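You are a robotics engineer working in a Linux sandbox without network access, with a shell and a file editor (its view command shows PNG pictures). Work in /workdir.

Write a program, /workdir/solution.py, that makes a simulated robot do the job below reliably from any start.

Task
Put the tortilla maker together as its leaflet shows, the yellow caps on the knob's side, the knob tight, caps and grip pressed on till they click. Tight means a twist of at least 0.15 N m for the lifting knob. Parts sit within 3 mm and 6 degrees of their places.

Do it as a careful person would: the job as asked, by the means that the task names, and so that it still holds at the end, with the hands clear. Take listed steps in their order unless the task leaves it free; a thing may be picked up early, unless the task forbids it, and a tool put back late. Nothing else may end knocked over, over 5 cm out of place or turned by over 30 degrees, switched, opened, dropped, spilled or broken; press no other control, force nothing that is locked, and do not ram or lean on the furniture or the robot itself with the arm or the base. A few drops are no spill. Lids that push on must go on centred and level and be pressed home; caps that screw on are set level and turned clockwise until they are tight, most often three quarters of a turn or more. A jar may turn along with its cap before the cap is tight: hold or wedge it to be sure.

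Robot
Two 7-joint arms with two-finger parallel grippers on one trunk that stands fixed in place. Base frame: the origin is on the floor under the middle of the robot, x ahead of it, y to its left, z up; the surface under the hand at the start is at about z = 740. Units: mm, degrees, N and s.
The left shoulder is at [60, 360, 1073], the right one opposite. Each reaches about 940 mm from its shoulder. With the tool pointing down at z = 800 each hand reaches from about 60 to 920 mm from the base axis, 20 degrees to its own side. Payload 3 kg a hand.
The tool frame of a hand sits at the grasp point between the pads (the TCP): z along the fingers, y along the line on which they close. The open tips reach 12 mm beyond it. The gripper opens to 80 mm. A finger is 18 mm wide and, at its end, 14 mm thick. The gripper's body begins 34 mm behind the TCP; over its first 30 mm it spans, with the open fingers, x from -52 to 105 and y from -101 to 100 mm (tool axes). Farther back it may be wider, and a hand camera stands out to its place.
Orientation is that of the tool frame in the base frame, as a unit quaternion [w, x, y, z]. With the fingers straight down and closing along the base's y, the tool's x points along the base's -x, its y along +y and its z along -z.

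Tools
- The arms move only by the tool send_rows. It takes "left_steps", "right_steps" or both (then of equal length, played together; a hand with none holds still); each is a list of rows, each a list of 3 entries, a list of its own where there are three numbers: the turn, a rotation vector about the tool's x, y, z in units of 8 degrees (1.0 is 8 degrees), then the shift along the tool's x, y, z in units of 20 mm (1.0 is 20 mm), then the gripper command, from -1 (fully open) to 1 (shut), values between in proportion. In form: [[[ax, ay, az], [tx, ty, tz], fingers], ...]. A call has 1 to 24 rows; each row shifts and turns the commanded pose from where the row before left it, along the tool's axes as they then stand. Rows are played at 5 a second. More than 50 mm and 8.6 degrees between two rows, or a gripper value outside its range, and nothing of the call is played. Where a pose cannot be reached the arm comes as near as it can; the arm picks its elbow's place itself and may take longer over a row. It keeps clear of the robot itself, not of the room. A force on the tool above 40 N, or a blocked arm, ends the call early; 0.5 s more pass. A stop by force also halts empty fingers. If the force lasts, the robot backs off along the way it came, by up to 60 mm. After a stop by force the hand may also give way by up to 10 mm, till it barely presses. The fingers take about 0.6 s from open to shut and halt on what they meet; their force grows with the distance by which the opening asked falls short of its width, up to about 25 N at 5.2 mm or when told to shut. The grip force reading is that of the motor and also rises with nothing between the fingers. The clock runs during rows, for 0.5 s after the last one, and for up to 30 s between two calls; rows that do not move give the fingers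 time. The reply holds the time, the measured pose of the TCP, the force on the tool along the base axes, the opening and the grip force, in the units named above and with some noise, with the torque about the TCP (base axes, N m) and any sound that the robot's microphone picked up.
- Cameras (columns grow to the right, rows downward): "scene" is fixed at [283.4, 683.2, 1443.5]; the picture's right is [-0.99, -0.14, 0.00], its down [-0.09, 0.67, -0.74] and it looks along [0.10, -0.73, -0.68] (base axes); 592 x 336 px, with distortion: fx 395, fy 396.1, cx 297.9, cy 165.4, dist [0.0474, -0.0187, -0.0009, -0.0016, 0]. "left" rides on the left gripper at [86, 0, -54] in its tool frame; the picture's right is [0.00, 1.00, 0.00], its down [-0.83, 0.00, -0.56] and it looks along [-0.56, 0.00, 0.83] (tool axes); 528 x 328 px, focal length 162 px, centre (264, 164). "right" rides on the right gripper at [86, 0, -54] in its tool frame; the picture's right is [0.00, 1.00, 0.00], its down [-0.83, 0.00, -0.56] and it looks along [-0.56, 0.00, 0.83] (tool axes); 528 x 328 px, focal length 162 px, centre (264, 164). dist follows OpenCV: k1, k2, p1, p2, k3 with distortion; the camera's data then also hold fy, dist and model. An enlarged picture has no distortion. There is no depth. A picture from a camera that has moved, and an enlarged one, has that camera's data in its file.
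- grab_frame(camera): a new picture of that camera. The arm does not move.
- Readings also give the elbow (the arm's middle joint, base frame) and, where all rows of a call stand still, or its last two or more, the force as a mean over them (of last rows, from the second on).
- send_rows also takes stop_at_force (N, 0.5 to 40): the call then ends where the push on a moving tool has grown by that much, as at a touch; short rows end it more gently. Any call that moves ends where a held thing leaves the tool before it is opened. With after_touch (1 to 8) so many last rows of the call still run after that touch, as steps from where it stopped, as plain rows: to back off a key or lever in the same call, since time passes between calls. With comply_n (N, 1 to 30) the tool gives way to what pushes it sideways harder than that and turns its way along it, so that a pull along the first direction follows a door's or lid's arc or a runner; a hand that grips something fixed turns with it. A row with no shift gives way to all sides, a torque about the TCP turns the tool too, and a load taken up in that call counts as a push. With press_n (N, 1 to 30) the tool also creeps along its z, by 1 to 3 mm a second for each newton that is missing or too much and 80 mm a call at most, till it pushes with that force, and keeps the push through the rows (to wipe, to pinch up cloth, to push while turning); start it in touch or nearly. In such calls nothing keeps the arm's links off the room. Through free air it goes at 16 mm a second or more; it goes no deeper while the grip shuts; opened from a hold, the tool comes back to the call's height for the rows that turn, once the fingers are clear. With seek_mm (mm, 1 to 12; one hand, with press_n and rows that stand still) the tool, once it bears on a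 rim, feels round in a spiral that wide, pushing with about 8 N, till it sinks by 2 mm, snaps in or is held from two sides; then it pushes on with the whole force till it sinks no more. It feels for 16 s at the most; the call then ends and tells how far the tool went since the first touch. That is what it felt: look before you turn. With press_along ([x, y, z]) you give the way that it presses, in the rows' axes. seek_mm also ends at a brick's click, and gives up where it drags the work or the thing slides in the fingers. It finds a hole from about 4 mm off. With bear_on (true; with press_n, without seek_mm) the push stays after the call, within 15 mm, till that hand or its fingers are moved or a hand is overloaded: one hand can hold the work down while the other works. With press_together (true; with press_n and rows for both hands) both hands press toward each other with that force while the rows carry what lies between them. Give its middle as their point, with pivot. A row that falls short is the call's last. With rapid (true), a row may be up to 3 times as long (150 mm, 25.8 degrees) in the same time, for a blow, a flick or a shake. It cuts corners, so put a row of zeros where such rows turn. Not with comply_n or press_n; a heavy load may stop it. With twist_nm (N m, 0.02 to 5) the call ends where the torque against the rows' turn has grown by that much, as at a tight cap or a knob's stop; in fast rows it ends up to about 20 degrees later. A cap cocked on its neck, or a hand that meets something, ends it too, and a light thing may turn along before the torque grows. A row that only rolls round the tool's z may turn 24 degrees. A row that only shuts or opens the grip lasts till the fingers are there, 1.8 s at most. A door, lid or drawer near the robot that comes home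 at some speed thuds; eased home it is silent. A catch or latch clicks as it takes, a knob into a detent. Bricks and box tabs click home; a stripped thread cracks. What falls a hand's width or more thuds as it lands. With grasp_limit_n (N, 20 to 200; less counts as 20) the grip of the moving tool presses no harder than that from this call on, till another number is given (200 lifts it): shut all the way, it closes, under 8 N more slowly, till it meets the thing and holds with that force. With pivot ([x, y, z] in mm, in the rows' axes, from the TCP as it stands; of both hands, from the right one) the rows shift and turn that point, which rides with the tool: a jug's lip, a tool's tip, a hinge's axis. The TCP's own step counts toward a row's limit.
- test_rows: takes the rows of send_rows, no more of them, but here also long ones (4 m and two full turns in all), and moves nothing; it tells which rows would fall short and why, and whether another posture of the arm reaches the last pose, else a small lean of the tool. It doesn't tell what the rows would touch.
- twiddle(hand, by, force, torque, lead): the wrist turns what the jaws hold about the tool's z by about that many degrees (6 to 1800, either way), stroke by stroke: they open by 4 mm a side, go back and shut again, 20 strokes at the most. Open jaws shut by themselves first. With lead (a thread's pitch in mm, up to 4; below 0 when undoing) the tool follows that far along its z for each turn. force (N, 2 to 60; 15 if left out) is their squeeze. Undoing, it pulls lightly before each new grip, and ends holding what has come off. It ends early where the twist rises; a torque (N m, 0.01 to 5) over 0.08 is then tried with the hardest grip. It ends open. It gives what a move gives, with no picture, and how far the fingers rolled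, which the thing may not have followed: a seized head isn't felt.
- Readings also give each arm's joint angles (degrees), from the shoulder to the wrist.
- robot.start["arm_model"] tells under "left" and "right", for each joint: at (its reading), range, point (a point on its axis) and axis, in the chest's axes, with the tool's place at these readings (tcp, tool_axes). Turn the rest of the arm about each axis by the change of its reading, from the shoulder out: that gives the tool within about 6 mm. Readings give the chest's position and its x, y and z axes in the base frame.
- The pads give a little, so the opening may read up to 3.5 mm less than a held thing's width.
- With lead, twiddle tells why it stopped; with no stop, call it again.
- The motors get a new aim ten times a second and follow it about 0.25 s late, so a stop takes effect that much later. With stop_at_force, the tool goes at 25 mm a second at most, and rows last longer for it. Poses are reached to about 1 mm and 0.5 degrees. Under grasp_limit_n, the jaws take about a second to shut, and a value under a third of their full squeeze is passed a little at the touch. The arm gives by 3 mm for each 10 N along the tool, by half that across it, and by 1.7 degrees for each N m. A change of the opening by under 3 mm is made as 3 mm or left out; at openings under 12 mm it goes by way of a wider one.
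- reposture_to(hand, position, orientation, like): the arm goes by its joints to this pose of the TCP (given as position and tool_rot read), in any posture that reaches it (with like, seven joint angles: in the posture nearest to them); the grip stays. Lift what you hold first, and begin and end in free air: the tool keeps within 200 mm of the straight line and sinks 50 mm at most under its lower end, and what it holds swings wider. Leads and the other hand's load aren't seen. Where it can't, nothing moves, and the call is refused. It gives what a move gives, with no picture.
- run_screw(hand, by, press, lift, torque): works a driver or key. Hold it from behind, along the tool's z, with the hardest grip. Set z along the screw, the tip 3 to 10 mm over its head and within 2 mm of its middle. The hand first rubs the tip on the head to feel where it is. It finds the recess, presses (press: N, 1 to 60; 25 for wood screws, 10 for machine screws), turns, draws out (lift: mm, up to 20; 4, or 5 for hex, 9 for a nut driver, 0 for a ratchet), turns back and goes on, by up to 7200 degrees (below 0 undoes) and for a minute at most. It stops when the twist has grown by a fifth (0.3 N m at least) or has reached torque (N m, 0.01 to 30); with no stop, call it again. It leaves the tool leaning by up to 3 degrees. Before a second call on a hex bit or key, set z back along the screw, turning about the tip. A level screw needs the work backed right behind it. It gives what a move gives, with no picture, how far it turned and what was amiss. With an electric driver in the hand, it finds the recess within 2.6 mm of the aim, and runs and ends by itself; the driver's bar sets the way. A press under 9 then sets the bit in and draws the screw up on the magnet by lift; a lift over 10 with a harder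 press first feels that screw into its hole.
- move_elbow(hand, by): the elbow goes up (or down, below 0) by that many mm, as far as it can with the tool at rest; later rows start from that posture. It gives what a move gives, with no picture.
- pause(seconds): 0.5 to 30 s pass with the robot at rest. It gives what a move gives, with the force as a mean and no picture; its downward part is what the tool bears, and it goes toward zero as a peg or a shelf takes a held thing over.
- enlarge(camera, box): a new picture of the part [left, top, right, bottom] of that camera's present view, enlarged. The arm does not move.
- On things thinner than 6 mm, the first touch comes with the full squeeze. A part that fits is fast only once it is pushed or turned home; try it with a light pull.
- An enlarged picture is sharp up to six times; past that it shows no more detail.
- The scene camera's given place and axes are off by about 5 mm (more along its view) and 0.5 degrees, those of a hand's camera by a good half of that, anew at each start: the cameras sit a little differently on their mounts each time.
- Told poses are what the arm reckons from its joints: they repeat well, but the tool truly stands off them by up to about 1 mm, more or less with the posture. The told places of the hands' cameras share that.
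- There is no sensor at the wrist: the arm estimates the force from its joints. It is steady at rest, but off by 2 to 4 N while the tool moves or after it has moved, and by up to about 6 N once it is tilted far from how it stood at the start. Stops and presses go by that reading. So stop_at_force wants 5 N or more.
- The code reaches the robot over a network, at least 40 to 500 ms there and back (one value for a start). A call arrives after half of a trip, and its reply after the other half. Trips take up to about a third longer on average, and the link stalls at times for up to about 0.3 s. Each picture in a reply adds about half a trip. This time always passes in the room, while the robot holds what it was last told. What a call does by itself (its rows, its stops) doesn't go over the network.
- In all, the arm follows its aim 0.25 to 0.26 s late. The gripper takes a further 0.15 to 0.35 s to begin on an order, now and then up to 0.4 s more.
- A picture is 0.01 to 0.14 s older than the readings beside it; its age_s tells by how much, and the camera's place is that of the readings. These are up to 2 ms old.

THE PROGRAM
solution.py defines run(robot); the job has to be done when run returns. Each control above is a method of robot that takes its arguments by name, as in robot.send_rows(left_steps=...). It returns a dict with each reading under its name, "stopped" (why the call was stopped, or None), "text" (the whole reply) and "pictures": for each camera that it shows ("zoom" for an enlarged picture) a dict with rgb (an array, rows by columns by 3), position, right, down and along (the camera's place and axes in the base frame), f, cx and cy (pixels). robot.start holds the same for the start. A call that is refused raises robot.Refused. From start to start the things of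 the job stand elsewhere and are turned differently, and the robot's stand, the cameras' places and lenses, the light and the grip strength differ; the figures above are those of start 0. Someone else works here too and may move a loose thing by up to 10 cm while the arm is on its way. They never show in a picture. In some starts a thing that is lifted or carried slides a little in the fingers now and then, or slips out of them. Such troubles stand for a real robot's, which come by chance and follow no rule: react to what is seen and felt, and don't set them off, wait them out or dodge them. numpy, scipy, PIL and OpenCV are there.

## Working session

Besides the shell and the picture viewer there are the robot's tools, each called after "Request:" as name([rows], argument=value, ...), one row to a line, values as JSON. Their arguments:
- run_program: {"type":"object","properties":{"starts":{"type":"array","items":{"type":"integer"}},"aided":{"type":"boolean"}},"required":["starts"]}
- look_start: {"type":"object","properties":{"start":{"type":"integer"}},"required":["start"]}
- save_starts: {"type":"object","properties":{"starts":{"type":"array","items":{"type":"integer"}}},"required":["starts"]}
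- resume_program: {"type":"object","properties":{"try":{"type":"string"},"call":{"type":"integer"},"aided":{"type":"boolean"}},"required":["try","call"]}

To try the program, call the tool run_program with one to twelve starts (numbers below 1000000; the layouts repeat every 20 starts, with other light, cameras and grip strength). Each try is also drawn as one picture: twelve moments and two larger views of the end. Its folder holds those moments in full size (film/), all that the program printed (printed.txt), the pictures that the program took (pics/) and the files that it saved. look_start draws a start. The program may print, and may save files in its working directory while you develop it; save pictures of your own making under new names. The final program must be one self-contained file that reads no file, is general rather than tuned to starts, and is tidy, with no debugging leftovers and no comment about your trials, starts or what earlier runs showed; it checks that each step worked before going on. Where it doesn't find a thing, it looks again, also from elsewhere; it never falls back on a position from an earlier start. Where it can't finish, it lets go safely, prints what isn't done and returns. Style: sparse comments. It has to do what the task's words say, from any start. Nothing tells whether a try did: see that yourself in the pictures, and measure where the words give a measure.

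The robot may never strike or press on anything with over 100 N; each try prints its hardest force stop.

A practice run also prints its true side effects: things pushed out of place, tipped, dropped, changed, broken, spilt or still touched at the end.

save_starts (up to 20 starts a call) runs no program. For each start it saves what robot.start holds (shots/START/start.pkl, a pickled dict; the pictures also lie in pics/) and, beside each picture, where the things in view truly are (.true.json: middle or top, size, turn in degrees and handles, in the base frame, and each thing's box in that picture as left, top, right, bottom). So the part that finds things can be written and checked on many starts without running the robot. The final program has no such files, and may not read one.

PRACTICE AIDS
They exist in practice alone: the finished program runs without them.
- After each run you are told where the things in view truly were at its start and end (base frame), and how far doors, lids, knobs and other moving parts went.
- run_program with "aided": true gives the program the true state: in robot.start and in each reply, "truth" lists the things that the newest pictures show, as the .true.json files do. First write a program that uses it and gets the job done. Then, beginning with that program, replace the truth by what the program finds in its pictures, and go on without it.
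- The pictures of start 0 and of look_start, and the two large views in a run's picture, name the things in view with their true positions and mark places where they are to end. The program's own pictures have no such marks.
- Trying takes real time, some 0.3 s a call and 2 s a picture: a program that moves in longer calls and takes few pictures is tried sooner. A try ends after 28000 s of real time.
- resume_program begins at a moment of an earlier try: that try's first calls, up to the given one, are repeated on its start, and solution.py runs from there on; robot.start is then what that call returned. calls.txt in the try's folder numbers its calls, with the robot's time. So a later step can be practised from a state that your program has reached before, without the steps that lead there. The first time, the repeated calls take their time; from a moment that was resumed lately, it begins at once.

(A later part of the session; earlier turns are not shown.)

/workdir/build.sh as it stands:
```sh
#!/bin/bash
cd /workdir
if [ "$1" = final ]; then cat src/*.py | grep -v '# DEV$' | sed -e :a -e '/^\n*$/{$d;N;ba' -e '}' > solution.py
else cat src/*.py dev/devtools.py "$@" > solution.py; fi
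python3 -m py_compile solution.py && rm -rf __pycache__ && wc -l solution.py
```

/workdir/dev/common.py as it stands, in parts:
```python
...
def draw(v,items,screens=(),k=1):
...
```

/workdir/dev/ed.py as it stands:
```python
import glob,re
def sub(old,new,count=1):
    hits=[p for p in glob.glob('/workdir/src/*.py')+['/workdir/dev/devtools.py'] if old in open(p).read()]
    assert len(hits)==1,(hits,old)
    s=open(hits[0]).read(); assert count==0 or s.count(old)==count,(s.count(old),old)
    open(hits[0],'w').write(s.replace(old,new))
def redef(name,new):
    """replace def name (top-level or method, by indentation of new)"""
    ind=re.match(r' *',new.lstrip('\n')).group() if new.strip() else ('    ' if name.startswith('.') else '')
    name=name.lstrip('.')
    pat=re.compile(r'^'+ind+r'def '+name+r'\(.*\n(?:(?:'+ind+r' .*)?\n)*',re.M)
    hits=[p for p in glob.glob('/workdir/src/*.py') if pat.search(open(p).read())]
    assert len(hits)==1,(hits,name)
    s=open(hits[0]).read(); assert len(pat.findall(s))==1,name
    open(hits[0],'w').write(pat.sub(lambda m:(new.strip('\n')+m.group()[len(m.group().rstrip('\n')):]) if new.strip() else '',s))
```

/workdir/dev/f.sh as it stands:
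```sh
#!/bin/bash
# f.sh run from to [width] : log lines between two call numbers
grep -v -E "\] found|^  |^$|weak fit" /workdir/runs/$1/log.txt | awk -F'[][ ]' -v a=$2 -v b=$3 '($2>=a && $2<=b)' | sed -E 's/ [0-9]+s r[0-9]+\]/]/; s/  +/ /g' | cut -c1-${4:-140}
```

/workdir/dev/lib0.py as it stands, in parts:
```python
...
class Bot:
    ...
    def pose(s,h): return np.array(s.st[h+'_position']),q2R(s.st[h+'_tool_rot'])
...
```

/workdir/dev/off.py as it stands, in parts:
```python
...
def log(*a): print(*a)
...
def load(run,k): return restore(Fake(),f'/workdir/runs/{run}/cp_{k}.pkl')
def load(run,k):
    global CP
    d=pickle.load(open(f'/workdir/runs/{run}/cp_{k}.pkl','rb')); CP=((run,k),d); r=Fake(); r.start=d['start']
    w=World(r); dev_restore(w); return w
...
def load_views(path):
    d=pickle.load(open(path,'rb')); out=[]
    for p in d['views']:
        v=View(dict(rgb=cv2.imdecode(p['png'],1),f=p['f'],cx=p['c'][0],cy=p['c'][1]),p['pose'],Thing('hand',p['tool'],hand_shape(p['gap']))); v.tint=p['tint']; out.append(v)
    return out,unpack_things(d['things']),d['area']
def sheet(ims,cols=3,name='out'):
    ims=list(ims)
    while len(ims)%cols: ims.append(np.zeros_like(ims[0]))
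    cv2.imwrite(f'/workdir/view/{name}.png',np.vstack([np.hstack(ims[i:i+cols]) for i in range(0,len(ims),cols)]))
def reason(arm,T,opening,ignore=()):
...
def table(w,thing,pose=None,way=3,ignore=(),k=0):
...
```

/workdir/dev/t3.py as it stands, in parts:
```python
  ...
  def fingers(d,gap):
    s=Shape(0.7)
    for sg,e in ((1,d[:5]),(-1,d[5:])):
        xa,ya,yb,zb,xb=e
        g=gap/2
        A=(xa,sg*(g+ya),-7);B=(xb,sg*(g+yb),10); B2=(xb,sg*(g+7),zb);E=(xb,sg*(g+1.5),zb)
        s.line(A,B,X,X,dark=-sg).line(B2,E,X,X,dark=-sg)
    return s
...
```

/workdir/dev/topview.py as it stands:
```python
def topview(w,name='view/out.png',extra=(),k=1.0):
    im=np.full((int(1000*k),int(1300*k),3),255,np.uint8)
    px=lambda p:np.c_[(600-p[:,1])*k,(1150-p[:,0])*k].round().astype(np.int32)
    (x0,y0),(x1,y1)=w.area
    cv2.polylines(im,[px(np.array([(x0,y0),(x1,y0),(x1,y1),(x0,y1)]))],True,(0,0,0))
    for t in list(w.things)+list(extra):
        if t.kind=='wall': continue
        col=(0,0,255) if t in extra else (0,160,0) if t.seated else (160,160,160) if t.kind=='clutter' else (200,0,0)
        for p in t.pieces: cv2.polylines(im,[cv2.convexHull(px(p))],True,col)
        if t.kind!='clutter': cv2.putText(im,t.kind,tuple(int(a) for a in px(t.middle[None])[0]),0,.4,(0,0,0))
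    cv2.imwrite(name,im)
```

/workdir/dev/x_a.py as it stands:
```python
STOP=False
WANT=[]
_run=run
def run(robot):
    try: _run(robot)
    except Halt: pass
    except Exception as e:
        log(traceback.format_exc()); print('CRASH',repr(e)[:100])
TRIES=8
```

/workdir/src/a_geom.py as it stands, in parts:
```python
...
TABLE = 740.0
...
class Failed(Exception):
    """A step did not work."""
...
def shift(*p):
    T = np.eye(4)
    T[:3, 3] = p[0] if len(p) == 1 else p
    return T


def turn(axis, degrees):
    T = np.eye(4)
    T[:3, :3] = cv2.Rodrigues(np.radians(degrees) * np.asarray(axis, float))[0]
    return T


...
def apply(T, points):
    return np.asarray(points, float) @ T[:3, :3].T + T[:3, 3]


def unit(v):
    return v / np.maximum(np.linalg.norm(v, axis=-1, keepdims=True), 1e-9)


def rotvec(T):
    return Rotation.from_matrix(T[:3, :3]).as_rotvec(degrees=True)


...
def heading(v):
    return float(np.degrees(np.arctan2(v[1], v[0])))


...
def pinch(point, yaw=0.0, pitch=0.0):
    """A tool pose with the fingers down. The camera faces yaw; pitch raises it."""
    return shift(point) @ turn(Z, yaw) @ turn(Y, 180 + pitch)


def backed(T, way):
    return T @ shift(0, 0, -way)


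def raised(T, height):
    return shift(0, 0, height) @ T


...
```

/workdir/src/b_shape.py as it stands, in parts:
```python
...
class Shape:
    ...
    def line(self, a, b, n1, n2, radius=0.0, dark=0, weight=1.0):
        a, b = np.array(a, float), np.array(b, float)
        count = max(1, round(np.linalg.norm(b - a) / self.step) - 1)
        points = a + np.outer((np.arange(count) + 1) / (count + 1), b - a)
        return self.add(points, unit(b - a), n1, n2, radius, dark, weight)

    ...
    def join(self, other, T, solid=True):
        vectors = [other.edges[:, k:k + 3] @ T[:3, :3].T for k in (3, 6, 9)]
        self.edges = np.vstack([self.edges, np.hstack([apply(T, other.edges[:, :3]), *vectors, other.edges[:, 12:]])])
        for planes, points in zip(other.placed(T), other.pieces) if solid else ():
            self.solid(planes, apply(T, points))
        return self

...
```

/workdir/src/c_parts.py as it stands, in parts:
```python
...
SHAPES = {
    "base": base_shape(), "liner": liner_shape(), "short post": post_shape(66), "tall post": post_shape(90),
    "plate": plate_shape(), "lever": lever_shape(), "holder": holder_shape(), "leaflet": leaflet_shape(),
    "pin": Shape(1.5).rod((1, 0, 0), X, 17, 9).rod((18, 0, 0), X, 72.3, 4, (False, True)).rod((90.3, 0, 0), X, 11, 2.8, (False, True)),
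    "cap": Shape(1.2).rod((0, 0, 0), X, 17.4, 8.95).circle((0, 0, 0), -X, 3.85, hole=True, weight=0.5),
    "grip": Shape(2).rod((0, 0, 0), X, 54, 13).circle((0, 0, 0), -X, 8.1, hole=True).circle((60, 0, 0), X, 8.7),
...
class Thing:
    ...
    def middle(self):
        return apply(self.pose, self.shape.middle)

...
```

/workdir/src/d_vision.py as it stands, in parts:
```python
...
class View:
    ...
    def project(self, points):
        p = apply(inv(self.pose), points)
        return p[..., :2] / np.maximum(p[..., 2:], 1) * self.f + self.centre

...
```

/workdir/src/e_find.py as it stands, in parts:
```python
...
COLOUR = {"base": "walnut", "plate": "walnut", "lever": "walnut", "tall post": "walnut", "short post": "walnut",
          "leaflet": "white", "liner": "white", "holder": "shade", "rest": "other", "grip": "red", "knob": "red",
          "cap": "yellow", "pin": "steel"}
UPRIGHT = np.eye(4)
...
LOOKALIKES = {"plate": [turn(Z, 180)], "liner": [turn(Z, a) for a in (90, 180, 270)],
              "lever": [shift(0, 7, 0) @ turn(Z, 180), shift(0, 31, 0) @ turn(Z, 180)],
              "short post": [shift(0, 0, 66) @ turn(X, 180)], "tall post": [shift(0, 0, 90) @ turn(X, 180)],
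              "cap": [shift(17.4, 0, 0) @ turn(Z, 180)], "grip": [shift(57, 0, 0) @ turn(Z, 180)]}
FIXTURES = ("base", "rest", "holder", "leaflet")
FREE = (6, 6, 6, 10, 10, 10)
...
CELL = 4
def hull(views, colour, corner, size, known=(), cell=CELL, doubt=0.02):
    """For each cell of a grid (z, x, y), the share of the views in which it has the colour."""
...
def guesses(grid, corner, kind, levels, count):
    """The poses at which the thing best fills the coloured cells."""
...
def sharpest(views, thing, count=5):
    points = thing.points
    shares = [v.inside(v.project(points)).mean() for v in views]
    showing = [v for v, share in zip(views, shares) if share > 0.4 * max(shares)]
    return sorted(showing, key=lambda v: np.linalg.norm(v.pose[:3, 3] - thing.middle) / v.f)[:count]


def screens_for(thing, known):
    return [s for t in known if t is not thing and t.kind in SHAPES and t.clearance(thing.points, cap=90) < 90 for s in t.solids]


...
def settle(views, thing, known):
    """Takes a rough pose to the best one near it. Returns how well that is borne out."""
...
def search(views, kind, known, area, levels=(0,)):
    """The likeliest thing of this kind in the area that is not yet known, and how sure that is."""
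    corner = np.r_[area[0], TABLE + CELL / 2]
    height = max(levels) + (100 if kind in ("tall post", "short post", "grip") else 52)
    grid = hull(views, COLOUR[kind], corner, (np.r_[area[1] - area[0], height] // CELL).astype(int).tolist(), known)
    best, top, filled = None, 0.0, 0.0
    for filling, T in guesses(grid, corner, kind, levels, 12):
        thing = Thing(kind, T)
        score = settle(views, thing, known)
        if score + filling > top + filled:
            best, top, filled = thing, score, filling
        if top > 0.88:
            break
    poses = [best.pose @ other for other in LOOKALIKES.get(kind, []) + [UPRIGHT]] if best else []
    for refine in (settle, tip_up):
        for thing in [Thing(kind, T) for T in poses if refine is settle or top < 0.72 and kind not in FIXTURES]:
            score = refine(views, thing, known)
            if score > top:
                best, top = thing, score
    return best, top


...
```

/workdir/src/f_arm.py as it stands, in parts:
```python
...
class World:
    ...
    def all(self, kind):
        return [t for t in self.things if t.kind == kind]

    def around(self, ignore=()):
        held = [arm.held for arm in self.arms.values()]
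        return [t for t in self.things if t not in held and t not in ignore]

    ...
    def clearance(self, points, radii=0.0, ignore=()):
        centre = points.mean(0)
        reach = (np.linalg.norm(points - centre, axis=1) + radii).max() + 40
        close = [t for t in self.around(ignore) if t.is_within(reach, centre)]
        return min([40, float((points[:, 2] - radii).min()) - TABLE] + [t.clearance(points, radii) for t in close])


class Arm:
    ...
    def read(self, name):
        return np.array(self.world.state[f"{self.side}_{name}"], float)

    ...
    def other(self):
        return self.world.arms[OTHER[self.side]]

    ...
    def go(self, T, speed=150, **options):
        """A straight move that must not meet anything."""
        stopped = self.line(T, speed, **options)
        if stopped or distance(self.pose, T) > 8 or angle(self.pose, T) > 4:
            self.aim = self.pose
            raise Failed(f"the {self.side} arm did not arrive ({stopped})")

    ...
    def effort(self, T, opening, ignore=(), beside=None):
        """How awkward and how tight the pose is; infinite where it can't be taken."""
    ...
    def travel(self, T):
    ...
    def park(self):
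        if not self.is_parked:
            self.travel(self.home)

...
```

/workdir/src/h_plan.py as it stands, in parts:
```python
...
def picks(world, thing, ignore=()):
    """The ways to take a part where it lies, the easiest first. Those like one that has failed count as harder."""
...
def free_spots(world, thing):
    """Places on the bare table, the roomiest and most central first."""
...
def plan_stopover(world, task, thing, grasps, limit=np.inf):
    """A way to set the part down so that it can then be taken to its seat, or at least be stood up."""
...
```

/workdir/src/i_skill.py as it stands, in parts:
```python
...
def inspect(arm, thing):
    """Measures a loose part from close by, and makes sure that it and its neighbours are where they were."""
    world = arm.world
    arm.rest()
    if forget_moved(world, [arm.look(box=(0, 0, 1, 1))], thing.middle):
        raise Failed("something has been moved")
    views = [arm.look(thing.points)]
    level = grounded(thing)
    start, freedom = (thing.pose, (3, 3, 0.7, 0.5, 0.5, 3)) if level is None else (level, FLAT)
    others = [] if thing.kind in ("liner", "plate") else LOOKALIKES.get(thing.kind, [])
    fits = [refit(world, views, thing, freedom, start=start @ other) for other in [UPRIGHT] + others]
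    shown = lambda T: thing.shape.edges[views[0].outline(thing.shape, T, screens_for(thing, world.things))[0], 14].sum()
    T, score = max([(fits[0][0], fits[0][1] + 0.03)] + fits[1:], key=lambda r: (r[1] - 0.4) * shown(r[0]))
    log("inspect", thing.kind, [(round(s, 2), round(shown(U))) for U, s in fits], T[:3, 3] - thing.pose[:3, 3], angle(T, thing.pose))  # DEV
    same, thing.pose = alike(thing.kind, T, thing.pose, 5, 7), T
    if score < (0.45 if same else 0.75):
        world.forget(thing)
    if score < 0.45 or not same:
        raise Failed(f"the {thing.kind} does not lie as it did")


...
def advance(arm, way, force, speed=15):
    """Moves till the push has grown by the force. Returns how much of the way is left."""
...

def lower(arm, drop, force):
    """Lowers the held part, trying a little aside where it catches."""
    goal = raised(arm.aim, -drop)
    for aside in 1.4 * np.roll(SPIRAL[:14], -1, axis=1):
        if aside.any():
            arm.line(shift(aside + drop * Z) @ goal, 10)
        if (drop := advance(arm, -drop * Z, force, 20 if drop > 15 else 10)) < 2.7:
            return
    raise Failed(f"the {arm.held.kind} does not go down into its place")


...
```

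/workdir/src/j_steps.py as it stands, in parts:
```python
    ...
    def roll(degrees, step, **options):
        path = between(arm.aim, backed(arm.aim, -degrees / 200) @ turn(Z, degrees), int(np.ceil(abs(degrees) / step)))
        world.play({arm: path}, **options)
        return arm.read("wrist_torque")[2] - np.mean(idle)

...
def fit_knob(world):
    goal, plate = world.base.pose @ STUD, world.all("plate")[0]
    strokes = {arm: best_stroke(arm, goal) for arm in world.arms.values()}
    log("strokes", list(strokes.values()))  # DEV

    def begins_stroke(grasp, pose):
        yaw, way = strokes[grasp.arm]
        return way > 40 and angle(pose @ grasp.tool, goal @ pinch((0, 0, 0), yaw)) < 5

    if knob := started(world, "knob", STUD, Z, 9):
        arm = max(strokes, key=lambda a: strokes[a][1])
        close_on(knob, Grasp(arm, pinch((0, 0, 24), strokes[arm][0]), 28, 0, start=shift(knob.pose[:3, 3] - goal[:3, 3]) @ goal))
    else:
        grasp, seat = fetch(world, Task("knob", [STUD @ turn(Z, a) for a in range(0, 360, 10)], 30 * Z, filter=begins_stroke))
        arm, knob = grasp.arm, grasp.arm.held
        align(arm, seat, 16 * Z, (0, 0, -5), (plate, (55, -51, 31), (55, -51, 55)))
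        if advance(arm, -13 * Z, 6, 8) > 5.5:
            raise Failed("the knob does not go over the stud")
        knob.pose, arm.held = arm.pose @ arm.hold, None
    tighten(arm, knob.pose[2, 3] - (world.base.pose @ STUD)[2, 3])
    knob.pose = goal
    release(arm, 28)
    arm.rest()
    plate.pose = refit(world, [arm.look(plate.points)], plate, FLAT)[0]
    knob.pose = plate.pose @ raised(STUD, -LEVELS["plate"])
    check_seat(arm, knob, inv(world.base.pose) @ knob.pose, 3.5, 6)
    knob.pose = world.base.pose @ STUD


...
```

```bash
cd /workdir
grep -n "lever" runs/041_start103/log.txt | grep -v "^.*File\|weak" | sed -E 's/ [0-9]+s r[0-9]+\]/]/; s/  +/ /g' | cut -c1-150 | head -16; dev/f.sh 041_start103 690 803 140 | head -24
```

```text
14:[100] found ['lever'] lever [490.91 230.12 751. ] 0.85
177:[628] take lever left [490.91 230.12 750.5 ] 2.94 [127.28 127.28 -0. ]
178:[634] inspect lever [(0.98, 157), (0.98, 163), (0.91, 149)] [0.18 0.7 0. ] 0.04
181:[647] align lever daim [-2.23 0.46 -8.41] 0.18 hold [-5.06 0.01 15.28] base [ 426.42 -115.08 738.7 ] [ -0. -0. -95.23]
182:[652] align lever daim [-0.07 -0.2 0.06] 0.07 hold [-5.06 -0.01 15.34] base [ 426.36 -115.24 738.7 ] [ -0. -0. -95.3]
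186:[661] check lever 0.91 [0.7 1.67 0.34] [-0.64 0.14 0.03]
188:[665] true_up lever 0.90 [ 1.47 -1.73 0. ] [-2.21 -1.75 0. ]
189:[665] take lever left [ 442.74 -116.44 818.7 ] 2.43 [-127.28 127.28 0. ]
192:[679] true_up lever 0.80 [-0.17 -0.32 0. ] [ 0.08 -0.32 0. ]
231:[754] true_up lever 0.78 [-0.21 -0.89 0. ] [ 0.24 -0.89 0. ]
232:[754] take lever right [ 442.69 -117.39 818.7 ] 5.75 [-127.28 127.28 0. ]
235:[768] true_up lever 0.81 [-0.38 0.01 0. ] [1.49 0.01 0. ]
236:[768] take lever right [ 443.89 -117.79 818.7 ] 5.75 [-127.28 127.28 0. ]
239:[782] true_up lever 0.84 [0.45 0.24 0. ] [0.63 0.24 0. ]
265:[865] true_up lever 0.84 [0.47 0.72 0. ] [0.58 0.72 0. ]
266:[865] take lever right [ 444.68 -117.93 818.7 ] 5.77 [-127.28 127.28 0. ]
[692] blind 0.98 0.98 0.10
[694] > send_rows heard: thud | stopped in row 2 (left hand): the held thing left the tool; is now the measured one
[694] FAILED Failed('the pin slipped out of the fingers') 
[694] CHECKPOINT f694
[698] route left 3 0 0 None
[750] follow_base 0.70 0.79 0.00
[754] true_up lever 0.78 [-0.21 -0.89 0. ] [ 0.24 -0.89 0. ]
[754] take lever right [ 442.69 -117.39 818.7 ] 5.75 [-127.28 127.28 0. ]
[758] advance [ 0. -0. -25.] moved [ -0.2 -0.2 -24.2] left 0.80 [ 0.3 -0.8 -2.1] False
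[759] closed 30.10 26.7 [ 0.2 -0.9 -2.4]
[768] true_up lever 0.81 [-0.38 0.01 0. ] [1.49 0.01 0. ]
[768] take lever right [ 443.89 -117.79 818.7 ] 5.75 [-127.28 127.28 0. ]
[771] advance [ 0. -0. -25.] moved [ 0.3 0.1 -25.9] left -0.90 [ 0.5 0.1 -1.6] False
[772] closed 30.10 26.6 [ 0.8 -0.1 -1.8]
[782] true_up lever 0.84 [0.45 0.24 0. ] [0.63 0.24 0. ]
[782] take pin right [ 334.81 -256.53 748.5 ] 10.69 [-180. 0. 0.]
[789] inspect pin [(0.88, 175)] [-0.82 0.43 0. ] 1.84
[791] advance [ -0. -0. -25.] moved [ -0.9 0.1 -25.3] left -0.30 [-0.2 -0.4 -3.7] False
[792] closed 16.60 27.5 [-0.1 -0.3 -3.6]
[795] route right 0 99.14 80.00 pin
[799] FAILED Failed('no free way for the right arm') 
[799] CHECKPOINT f799
```

```bash
cd /workdir && cat > /tmp/t.py <<'E'
exec(open('dev/off.py').read())
views,_,area=load_views('runs/041_start103/views_100.pkl')
w=load('041_start103',1); t=w.all('lever')[0]; known=[k for k in w.things if k.kind in('leaflet','base','liner','plate','wall')]
ims=[]
for o in [UPRIGHT]+LOOKALIKES['lever'][:1]:
    u=Thing('lever',t.pose@o); s=settle(views,u,known); print(s,u.middle)
    for v in sharpest(views,u,3):
        uv=v.project(t.middle); r=int(190*v.f/np.linalg.norm(v.pose[:3,3]-t.middle)); k=2
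        im=draw(v,[(u.shape,u.pose)],screens_for(u,known),k=k)[::-1,::-1].copy()
        ims.append(cv2.resize(cv2.getRectSubPix(im,(2*r*k,2*r*k),(float(uv[0]*k),float(uv[1]*k))),(360,360),interpolation=cv2.INTER_AREA))
sheet(ims,3)
E
python3 /tmp/t.py
```

```text
0.8511572167948149 [490.85 230.17 750.5 ]
0.7926664401908163 [515.49 229.87 749.61]
```

View /workdir/view/out.png

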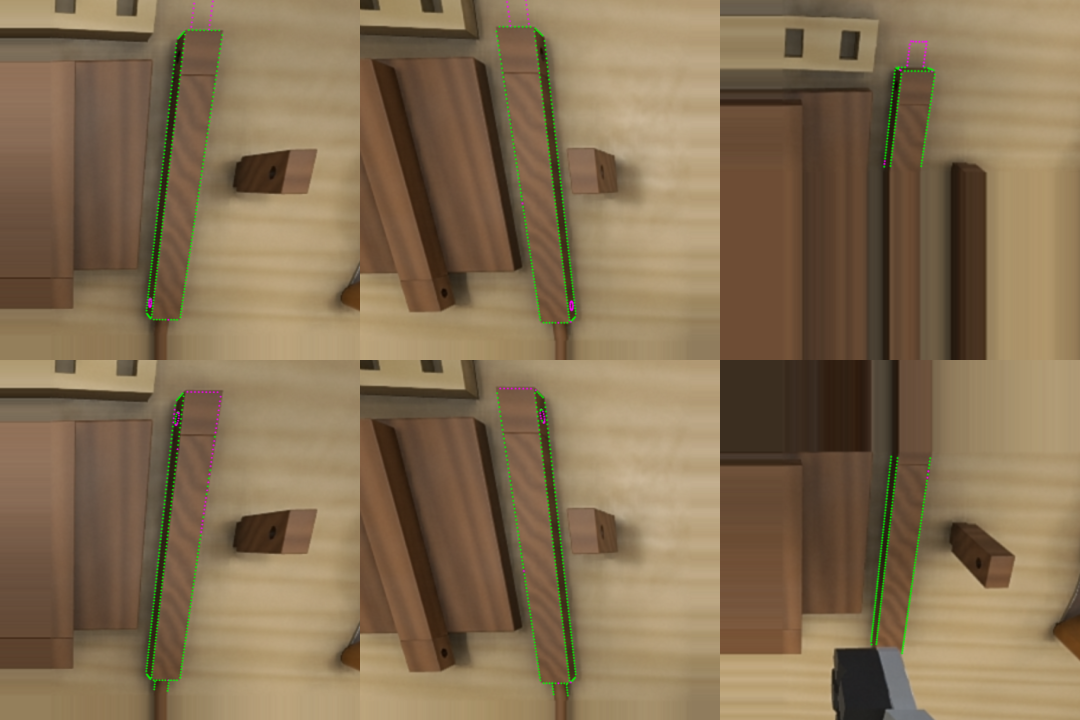

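```bash
cd /workdir && cat > /tmp/e.py <<'E'
from ed import *
sub('''FIXTURES = (''','''SPURS = {"lever": (0, 137, 11), "plate": (0, 105, 32), "liner": (86, 0, 2)}  # what tells a part's ends apart
FIXTURES = (''')
sub('''    best, top, filled = None, 0.0, 0.0
    for filling, T in guesses(grid, corner, kind, levels, 12):
        thing = Thing(kind, T)
        score = settle(views, thing, known)
''','''
    def lacks_spur(thing):
        cell = np.roll(apply(thing.pose, SPURS.get(kind, 0 * X)) - corner, 1) / CELL
        return kind in SPURS and grid[tuple(np.clip(cell.round().astype(int), 0, np.array(grid.shape) - 1))] < 0.4

    best, top, filled = None, 0.0, 0.0
    for filling, T in guesses(grid, corner, kind, levels, 12):
        thing = Thing(kind, T)
        score = settle(views, thing, known) - 0.2 * lacks_spur(thing)
''')
sub('''            score = refine(views, thing, known)
''','''            score = refine(views, thing, known) - 0.2 * lacks_spur(thing)
''')
sub('''[] if thing.kind in ("liner", "plate") else''','''[] if thing.kind in SPURS else''')
E
PYTHONPATH=dev python3 /tmp/e.py; cat > /tmp/t.py <<'E'
exec(open('dev/off.py').read())
import sys
for d in sorted(glob.glob('runs/041_*'))+sorted(glob.glob('runs/038_*')):
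    f=min(glob.glob(d+'/views_*.pkl'),key=lambda f:int(f.split('_')[-1][:-4]))
    views,_,area=load_views(f); w=load(d[5:],1); o=[]
    for kind,kn in (('liner',3),('plate',4),('lever',5)):
        t=w.all(kind)[0]; known=[k for k in w.things if k.kind in('leaflet','base','wall','liner','plate')[:kn]]
        corner = np.r_[area[0], TABLE + CELL / 2]
        grid = hull(views, COLOUR[kind], corner, (np.r_[area[1] - area[0], 52] // CELL).astype(int).tolist(), known)
        g=lambda T: grid[tuple(np.clip((np.roll(apply(T,SPURS[kind])-corner,1)/CELL).round().astype(int),0,np.array(grid.shape)-1))]
        o.append(' '.join(f'{g(t.pose@x):.1f}' for x in [UPRIGHT]+LOOKALIKES[kind]))
    print(d[14:],' | '.join(o))
E
python3 /tmp/t.py; dev/f.sh 041_start106 1150 1452 140 | head -40
```

```text
103 0.6 0.0 0.0 0.0 | 1.0 0.0 | 0.0 1.0 1.0
106 1.0 0.0 0.0 0.0 | 1.0 0.1 | 1.0 0.0 1.0
107 1.0 0.0 0.0 0.0 | 1.0 0.5 | 1.0 0.0 1.0
108 1.0 0.0 0.0 0.0 | 1.0 0.6 | 1.0 0.0 1.0
110 0.8 0.0 0.0 0.0 | 1.0 0.0 | 1.0 0.0 1.0
112 1.0 0.0 0.0 0.0 | 1.0 0.5 | 1.0 0.0 1.0
115 1.0 0.0 0.0 0.0 | 1.0 0.4 | 1.0 0.0 1.0
116 1.0 0.0 0.0 0.0 | 1.0 0.6 | 1.0 0.0 1.0
117 1.0 0.0 0.0 0.0 | 1.0 0.0 | 1.0 0.3 1.0
118 1.0 0.0 0.0 0.0 | 1.0 0.0 | 1.0 0.0 1.0
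63 0.6 0.0 0.0 0.0 | 1.0 0.0 | 1.0 0.0 1.0
64 1.0 0.0 0.0 0.0 | 1.0 0.0 | 1.0 0.0 1.0
69 0.8 0.0 0.0 0.0 | 1.0 0.5 | 1.0 0.0 1.0
70 0.6 0.0 0.0 0.0 | 1.0 0.0 | 1.0 0.0 1.0
75 1.0 0.0 0.0 0.0 | 1.0 0.4 | 1.0 0.0 1.0
80 0.6 0.0 0.0 0.0 | 1.0 0.0 | 1.0 0.0 1.0
86 1.0 0.0 0.0 0.0 | 1.0 0.0 | 1.0 0.0 1.0
87 1.0 0.0 0.0 0.0 | 1.0 0.5 | 1.0 0.0 1.0
88 1.0 0.0 0.0 0.0 | 1.0 0.6 | 1.0 0.0 1.0
97 1.0 0.0 0.0 0.0 | 1.0 0.0 | 1.0 0.3 1.0
[1150] take cap left [537.79 130.24 747.41] 6.39 [-179.32 0. 15.69]
[1156] inspect cap [(0.97, 93), (0.88, 103)] [ 0.71 -0.31 1.04] 0.19
[1158] advance [ -3.77 -2.15 -24.62] moved [ -4.2 -1.5 -24.9] left -0.28 [ 0.1 -1.8 3.4] False
[1159] closed 17.10 42.9 [ 0.2 -1.8 3.4]
[1163] > reposture_to stopped (left hand): the held thing left the tool; is now the measured one
[1163] FAILED Failed('the cap slipped out of the fingers') 
[1163] CHECKPOINT f1163
[1218] follow_base 0.78 0.62 0.01
[1218] rake cap [452.79 36.76 757.4 ] [49.5 49.5 0. ] -0.15 36.54 left 2.15
[1221] > send_rows stopped in row 12 (left hand): the force on the tool changed by as much as was asked; now lies on the row's line, as far 
[1221] advance [ -0. -0. -24.] moved [ 0.5 -0.1 -18.8] left 5.20 [-0.6 -0.7 3.4] True
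[1223] FAILED Failed('no way to bring the cap to its place') 
[1223] CHECKPOINT f1223
[1276] follow_base 0.77 0.05 0.02
[1276] rake cap [456.41 40.76 757.4 ] [49.5 49.5 0. ] 2.05 40.00 left 2.21
[1279] > send_rows stopped in row 12 (left hand): the force on the tool changed by as much as was asked; now lies on the row's line, as far 
[1279] advance [ -0. -0. -24.] moved [ 0.6 -0.2 -18. ] left 6.00 [-1.1 -1.5 2. ] True
[1281] FAILED Failed('no way to bring the cap to its place') 
[1281] CHECKPOINT f1281
[1334] follow_base 0.75 0.17 0.03
[1334] take cap right [ 403.71 -387.27 754.5 ] 10.28 [-127.28 127.28 0. ]
[1338] inspect cap [(1.0, 64), (1.0, 64)] [-1.23 -0.5 -0.05] 0.44
[1340] advance [ 0. -0. -25.] moved [ 0. 0.9 -24.4] left 0.60 [-0.5 -0.2 2.4] False
[1341] closed 17.50 43.1 [-0.2 -0.3 2.3]
[1352] advance [-0. -0. -7.5] moved [-0.3 -0.5 -7.2] left 0.30 [ 0.2 -0.6 2.3] False
[1355] take cap left [537.77 129.45 747.57] 6.38 [-179.32 0. 15.69]
[1361] inspect cap [(0.98, 93), (0.88, 103)] [0.59 0.17 0.86] 0.29
[1363] advance [ -3.76 -2.16 -24.62] moved [ -3.7 -2.3 -24.7] left -0.08 [-1.2 -1.8 2.6] False
[1364] closed 17.10 42.9 [-1.4 -1.6 2.8]
[1373] advance [ 0.2 13. -0. ] moved [ 1. 12.8 0. ] left 0.19 [-0.2 0.7 1.2] False
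[1377] anchor [ 0.46 -0.21 0. ]
[1377] align cap daim [-0.34 -8.52 0.19] 0.09 hold [-13.63 0.06 11.34] base [508.86 -62.44 738.81] [ 0. 0. 89.23]
[1382] anchor [-0.06 -0.29 0. ]
[1382] align cap daim [ 0.14 -0.86 -0.21] 0.10 hold [-13.12 0.05 11.04] base [509.06 -62.56 738.81] [ 0. 0. 89.33]
[1385] advance [ -0.18 -12. 0. ] moved [ -0.2 -12.5 -0.8] left -0.50 [-1.3 0.4 0.9] False
[1385] squeeze [ 0.38 -0.9 ] 0.00 [-1.3 0.4 0.9]
[1386] squeeze [3.29 4.9 ] 0.81 [-0.9 3.3 2. ]
[1387] squeeze [8.88 8.7 ] 1.01 [-1.5 8.9 2.8]
[1388] squeeze [12.38 13.8 ] 1.10 [-1.1 12.4 3.9]
[1389] > send_rows heard: snap
```

```bash
cd /workdir && sed -i 's/np.array(grid.shape) - 1))\] < 0.4/np.array(grid.shape) - 1))] < 0.35/' src/e_find.py; dev/f.sh 041_start106 1394 1505 140 | head; cat > /tmp/t.py <<'E'
exec(open('dev/off.py').read())
w=load('041_start106','f1451')
for t in w.things:
    if t.kind=='clutter' and t.shape.size<40: print(t.middle,rotvec(t.pose)); t.kind='cap'; t.shape=SHAPES['cap']; cap=t
print([(t.kind,t.middle.round()) for t in w.things if not t.seated])
g=picks(w,cap); print(len(g),[(x.arm.side,round(x.cost,1),rotvec(x.tool).round(),x.makeshift) for x in g[:5]])
print(free_spots(w,cap))
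print(plan_stopover(w,None,cap,g))
E
python3 /tmp/t.py
```

```text
[1398] CHECKPOINT 15
[1398] rake cap [465.65 49.71 757.4 ] [31.82 31.82 0. ] 1.77 32.61 left inf
[1398] FAILED Failed('no way to bring the cap to its place') 
[1398] CHECKPOINT f1398
[1451] follow_base 0.76 1.14 0.01
[1451] rake cap [465.87 49.88 757.4 ] [31.82 31.82 0. ] 1.99 31.80 left inf
[1451] FAILED Failed('no way to bring the cap to its place') 
[1451] CHECKPOINT f1451
[1503] follow_base 0.78 0.15 0.01
[1503] rake cap [465.5 49.63 757.4 ] [31.82 31.82 0. ] 1.94 31.65 left inf
[465.87  49.88 748.45] [  0.     0.   -45.31]
[('wall', array([ 550., -686., 1000.])), ('leaflet', array([842.,  -4., 870.])), ('base', array([509., -61., 751.])), ('holder', array([430., 147., 750.])), ('rest', array([ 450., -339.,  747.])), ('grip', array([ 489., -338.,  758.])), ('cap', array([466.,  50., 748.])), ('clutter', array([482., 488., 794.]))]
0 []
[array([538., 130., 740.]), array([638., 105., 740.]), array([588., 205., 740.]), array([ 613., -245.,  740.]), array([538., 280., 740.]), array([663., 255., 740.]), array([463., 330., 740.]), array([613., 330., 740.]), array([688., -20., 740.]), array([ 688., -295.,  740.])]
None
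```

```bash
cd /workdir && cat >> /tmp/t.py <<'E'
top=np.r_[cap.middle[:2],757.4]
for arm in w.arms.values():
    print(arm.side,' '.join(f'{y}:'+reason(arm,pinch(top+11*Z,y),0,[cap])+'/'+reason(arm,pinch(top+(32,32,11),y),0,[cap]) for y in range(0,360,30)))
table(w,cap,way=8)
print([(t.kind,round(t.clearance(cap.points),1)) for t in w.around([cap]) if t.clearance(cap.points)<40])
views,_,area=load_views(sorted(glob.glob('runs/041_start106/views_14*.pkl'))[0])
v=sharpest(views,cap,1)[0]; cv2.imwrite('view/out.png',v.rgb[:,:,::-1])
E
python3 /tmp/t.py | tail -n +6
```

```text
left 0:body-plate-7/0 30:fing-holde-1/body-knob-6 60:fing-holde-0/1 90:fing-holde-1/2 120:fing-holde-0/2 150:body-plate-4/1 180:body-plate-7/0 210:fing-holde-1/body-knob-6 240:fing-holde-0/1 270:fing-holde-1/0 300:fing-holde-0/0 330:body-plate-4/1
right 0:body-plate-7/1 30:fing-holde-1/body-knob-6 60:fing-holde-0/1 90:fing-holde-1/1 120:fing-holde-0/1 150:body-plate-4/1 180:body-plate-7/1 210:fing-holde-1/body-knob-6 240:fing-holde-0/2 270:fing-holde-1/5 300:fing-holde-0/2 330:body-plate-4/1
  l 180 -60:fing-table -50:fing-table -40:fing-table -30:fing-base-7 -20:fing-base-5 -10:fing-base-3 0:fing-base-2 10:fing-base-3 20:fing-base-3 30:fing-base-3 40:fing-table 50:ik 60:ik
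  r 180 -60:fing-table -50:fing-table -40:fing-table -30:fing-base-7 -20:fing-base-5 -10:fing-base-3 0:fing-base-2 10:fing-base-3 20:fing-base-3 30:fing-base-3 40:fing-table 50:fing-table 60:fing-table
[('base', 13.0), ('liner', 17.9), ('plate', 18.8), ('holder', 2.0)]
```

View /workdir/view/out.png

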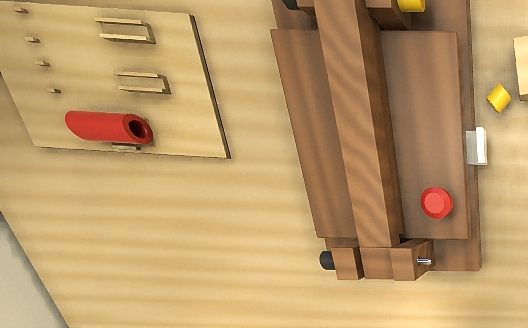

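```bash
cd /workdir && cat > /tmp/e.py <<'E'
from ed import *
redef('rake','''
def ways_out(world, thing):
    """The best level shifts that take a part into the open, each with its worth."""
    points, others = thing.points, world.around([thing])
    room = lambda way: min([t.clearance(points + way + 3 * Z) for t in others] + [((points + way)[:, :2] - world.area[0]).min()])
    ways = [length * turn(Z, a)[:3, 0] for length in (15, 30, 45, 70) for a in range(0, 360, 15)]
    ways = [way for way in ways if all(room(k / 8 * way) > min(room(0), 2) - 1.5 for k in range(1, 9))]
    return sorted(((way, min(room(way), 32) - np.linalg.norm(way) / 10) for way in ways), key=lambda w: -w[1])[:16]


def rake(world, thing):
    """Frees a low part that the fingers can't get around: pushes it from behind, or else draws it under the fingertips."""
    points, middle, options = thing.points, thing.middle * (1, 1, 0), []
    top = points[np.linalg.norm((points - middle)[:, :2], axis=1) < 20, 2].max()
    for (way, worth), arm, pitch in itertools.product(ways_out(world, thing), world.arms.values(), (0, 12, -12)):
        behind = middle + (((points - middle) @ unit(way)).min() - 14) * unit(way) + (points[:, 2].min() + 5) * Z
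        spots = [(behind, yaw, False) for yaw in (0, 180)] + [(middle + (top + 2) * Z, yaw, True) for yaw in range(0, 360, 30)]
        for tips, yaw, on_top in spots:
            T = backed(pinch(tips, heading(way) + yaw, pitch), 11)
            cost = sum(arm.effort(shift(step) @ T, 0, [thing]) for step in (0 * Z, 40 * Z, way / 2, way))
            options.append((cost / 2 + 10 * on_top + abs(pitch) / 4 - worth, arm, T, way, on_top))
    cost, arm, T, way, on_top = min(options, key=lambda o: o[0], default=[np.inf] * 5)
    log("rake", thing.kind, thing.middle, way, on_top, cost)  # DEV
    if np.isfinite(cost):
        arm.other.park()
        arm.fingers(0)
        arm.travel(raised(T, 30))
        advance(arm, -(30 + 6 * on_top) * Z, 6, 12)
        arm.line(raised(arm.aim, -2 * on_top), 10)
        arm.line(shift(way) @ arm.aim, 20, stop_at_force=14 if on_top else 7)
        arm.go(raised(arm.aim, 45), 60)
''')
E
PYTHONPATH=dev python3 /tmp/e.py; cat > /tmp/t.py <<'E'
exec(open('dev/off.py').read())
for k,kind in (('f1451','cap'),('f1223','cap'),('f173','short post')):
    w=load('041_start106',k)
    for t in w.things:
        if t.kind=='clutter' and abs(t.shape.size-SHAPES[kind].size)<.1: t.kind=kind; t.shape=SHAPES[kind]; cap=t
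    t0=time.time()
    try: rake(w,cap)
    except AttributeError: pass
    print(time.time()-t0)
E
python3 /tmp/t.py; grep rake runs/041_start106/log.txt | head -3 | cut -c1-140;  for x in "106 672 690" "108 418 437"; do set -- $x; dev/f.sh 041_start$1 $2 $3 150 | grep -v "route\|CHECKP\|> send"; done; dev/f.sh 041_start108 812 826 130| grep -v "route\|CHECKP\|> send" | tail -4;  dev/f.sh 041_start117 735 752 130| grep -v "route\|CHECKP\|> send" | tail -4; python3 dev/pins.py 041
```

```text
rake cap [465.87  49.88 748.45] [31.82 31.82  0.  ] False inf
20.085941791534424
rake cap [452.79  36.76 748.45] [35.   60.62  0.  ] True -4.411657666853674
13.481188774108887
rake short post [501.16 247.4  754.5 ] [ -7.5  -12.99   0.  ] True 4.569328480106975
15.010448932647705
[168 237s r386] rake short post [501.16 247.4  769.5 ] [ -7.5  -12.99   0.  ] 0.68 7.70 left 1.15
[226 305s r451] rake short post [495.65 238.65 769.5 ] [ -3.88 -14.49   0.  ] 6.55 5.94 left 1.01
[283 375s r520] rake short post [492.88 228.97 769.5 ] [ -0. -15.   0.] 7.00 4.55 left 0.87
[672] advance [ 0. -0. -25.] moved [ 0.9 -0.2 -24.7] left 0.30 [-1.7 -0.8 1.2] False
[673] closed 26.60 43.5 [-1.7 -0.8 1.2]
[682] anchor [0.92 0.22 0. ]
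[682] align knob daim [ 0.1 1.34 -14.15] 0.11 hold [-0.26 -0.03 26.3 ] base [509.54 -61.15 738.81] [ 0. 0. 89.3]
[687] anchor [ 1.4 -0.43 0. ]
[687] align knob daim [0.63 0.41 0.05] 0.06 hold [-0.33 -0.01 26.35] base [509.52 -61.3 738.81] [ 0. 0. 89.36]
[689] advance [ -0. -0. -13.] moved [ 0.7 -0.1 -4.8] left 8.20 [-1.1 -1.2 2.5] True
[689] FAILED Failed('the knob does not go over the stud') 
[419] advance [ 0. -0. -25.] moved [ 0.2 0. -25.2] left -0.20 [ 0.8 1.1 -0.2] False
[420] closed 26.80 33.6 [1.1 1.2 0. ]
[429] anchor [0.36 0.68 0. ]
[429] align knob daim [ 0.01 -0.93 -14.14] 0.05 hold [-0.24 -0.01 26.07] base [655.4 -75.71 738.85] [ 0. 0. -89.51]
[434] anchor [0.33 0.44 0. ]
[434] align knob daim [-0.34 -0.11 0.03] 0.10 hold [-0.29 -0.01 26.1 ] base [655.25 -75.75 738.85] [ 0. 0. -89.41]
[436] advance [ -0. -0. -13.] moved [ 1. 0. -6.2] left 6.80 [ 0.6 2.7 -0.1] True
[436] FAILED Failed('the knob does not go over the stud') 
[817] feed -5.92 4 head [-5.73 0.39 -0.27] F [-1.81 -0.68 4.9 ] False base [0.13 0.01 0. ] 0.03
[819] feed 0.70 4 head [-3.47 0.51 0.24] F [-2.71 -1.17 3.1 ] True base [-0.17 0.05 0. ] 0.09
[825] check pin 0.98 [-3.1 0.83 0.59] [-0.39 -0.64 1.2 ]
[825] FAILED Failed('the pin is not in its place') 
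[743] feed -5.02 1 head [-5.4 0.21 0.13] F [-0.6 -1.25 1.1 ] False base [ 0.11 -0.14 0. ] 0.13
[745] feed 0.60 0 head [-1.99 -0.19 0.32] F [0.27 0.32 0.3 ] True base [-0.27 0.26 0. ] 0.11
[751] check pin 0.96 [-2.85 -0.16 1.15] [ 0.33 -0.27 0.44]
[751] FAILED Failed('the pin is not in its place') 
('13', -10) 1_118r:16
('13', 0) 1_103l:37[-80]! 1_103l:41[-59]! 1_103l:43[-70,-59]! 1_103l:41[-59]! 1_103l:43[-70,-59]! 1_106r:17 1_107l:22[-69,-46,-15] 1_108r:25[-35,-3]! 1_110l:17 1_112l:15 1_115l:17 1_116l:20[-17] 1_117l:24[-69,-22,-11]!
('9', -10) 1_118r:16
('9', 0) 1_103l:21[-74] 1_106r:17 1_107l:23[-49,-19] 1_108r:16 1_110l:17 1_112l:16 1_115l:21[-50,-19] 1_116l:18[-18] 1_117l:19[-73]
```

```bash
cd /workdir && cat > /tmp/e.py <<'E'
from ed import *
redef('rake','''
def rake(world, thing):
    """Frees a low part that the fingers can't get around: pushes it from behind, or else draws it under the fingertips."""
    middle, options = thing.middle * (1, 1, 0), []
    points = thing.points - middle
    foot, top = points[:, 2].min(), points[np.linalg.norm(points[:, :2], axis=1) < 20, 2].max()
    for (way, worth), arm, yaw, pitch in itertools.product(ways_out(world, thing), world.arms.values(), range(0, 360, 30), (0, 12, -12)):
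        behind = (points @ unit(way)).min() - (23 if yaw % 180 else 14)
        for ahead, height, cost in ((behind, foot + 5, 3 * bool(yaw % 90)), (0, top + 2, 10), (5, top + 2, 14)):
            T = backed(pinch(middle + ahead * unit(way) + height * Z, heading(way) + yaw, pitch), 11)
            options.append((cost + abs(pitch) / 4 - worth, arm, T, way, height > top))
    for _, arm, T, way, on_top in sorted(options, key=lambda o: o[0]):
        if all(arm.effort(shift(step) @ T, 0, [thing]) < 7 for step in (0 * Z, way, way / 2, 40 * Z)):
            log("rake", thing.kind, thing.middle, way, on_top, arm.side, T[:3, 3], rotvec(T))  # DEV
            arm.other.park()
            arm.fingers(0)
            arm.travel(raised(T, 30))
            advance(arm, -(30 + 6 * on_top) * Z, 6, 12)
            arm.line(raised(arm.aim, -2 * on_top), 10)
            arm.line(shift(way) @ arm.aim, 20, stop_at_force=14 if on_top else 7)
            return arm.go(raised(arm.aim, 45), 60)
''')
sub('''        if advance(arm, -13 * Z, 6, 8) > 5.5:
            raise Failed("the knob does not go over the stud")
''','''        lower(arm, 13, 6, 5.5)
''')
sub('''def lower(arm, drop, force):
    """Lowers the held part, trying a little aside where it catches."""''','''def lower(arm, drop, force, short=2.7):
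    """Lowers the held part till it is at most so far short, trying a little aside where it catches."""''')
sub("20 if drop > 15 else 10)) < 2.7:","20 if drop > 15 else 9)) < short:")
E
PYTHONPATH=dev python3 /tmp/e.py; python3 /tmp/t.py; dev/f.sh 041_start116 398 412 200| grep -v "CHECKP" | tail -5; dev/f.sh 041_start112 112 127 150| grep -v "CHECKP" | tail -6; dev/f.sh 041_start107 825 843 150| grep -v "CHECKP" | tail -5; grep -A14 "FAILED" runs/041_start107/log.txt | grep ", in " | cut -d, -f3 | tr -d '\n'; grep -h "hardest\|stops so far" runs/041_start116/raw.txt | tail -1;  grep "stopped in row 1 " runs/041_start116/raw.txt | cut -c1-200 | head -3
```

```text
rake cap [465.87  49.88 748.45] [31.82 31.82  0.  ] True left [469.41  53.42 770.4 ] [109.58 142.8   -0.  ]
1.177687168121338
rake cap [452.79  36.76 748.45] [49.5 49.5  0. ] True left [456.32  40.29 770.4 ] [109.58 142.8   -0.  ]
1.0816717147827148
rake short post [501.16 247.4  754.5 ] [-15.   0.   0.] False left [557.74 247.4  755.5 ] [127.28 127.28  -0.  ]
0.8735454082489014
[404] take plate left [652.44 -79.8 785.65] 2.38 [127.28 127.28 -0. ]
[407] advance [ -0. 0. -25.] moved [ 0. 0.1 -25.7] left -0.70 [-2.1 -0.9 -0.6] False
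[408] closed 30.00 23.2 [-2.2 -1.8 -0.6]
[410] > send_rows stopped in row 1 (left hand): the force on the tool changed by as much as was asked; now lies on the row's line, as far along as 
[410] FAILED Failed("the left arm did not arrive (stopped in row 1 (left hand): the force on the tool changed by as much as was asked; the commanded pose now lies 
[115] > send_rows stopped in row 5 (right hand): the force on the tool changed by as much as was asked; now lies on the row's line, as far along as
[115] advance [-0. -0. -9.5] moved [-0.1 -0.3 -4.7] left 4.80 [ 1.9 2. -0.4] True
[117] > send_rows stopped in row 2 (right hand): the force on the tool changed by as much as was asked; now lies on the row's line, as far along as
[117] advance [-0. -0. -4.8] moved [0.8 0.1 0.1] left 4.90 [1.1 2.2 1.3] True
[119] advance [-0. -0. -4.9] moved [ 0.2 -0.2 -3.9] left 1.00 [ 1.6 2.3 -2.5] False
[126] FAILED Failed('the right arm did not arrive (None)') 
[830] take grip left [654.89 109.01 752.34] 6.97 [178.46 -0. 23.49]
[836] inspect grip [(0.93, 137), (0.5, 143)] [ 1.5 -0.53 0.1 ] 0.50
[838] advance [ -3.28 -5.58 -24.15] moved [ -3.4 -6. -23.5] left 0.52 [ 3.3 -0.5 0.2] False
[839] closed 25.10 36.4 [ 3. -0.5 0.2]
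[842] FAILED Failed("a place is out of the left arm's reach") 
 in persist in fit_grip in push_fit in fetch in travelstopped in row 1 (left hand): the force on the tool changed by as much as was asked; the commanded pose now lies on the row's line, as far along as the tool got
```

```bash
cd /workdir && ./build.sh dev/x_a.py && grep -A3 "^#12[56] " runs/041_start112/raw.txt | cut -c1-220 | head -8
```

```text
2360 solution.py
#125 send_rows {}
clock: 187.8
left_position: [450.0, 369.8, 1200.1]
left_tool_rot: [0.0, 0.001, 1.0, 0.001]
--
#126 send_rows {}
clock: 189.2
left_position: [450.1, 369.8, 1200.1]
```

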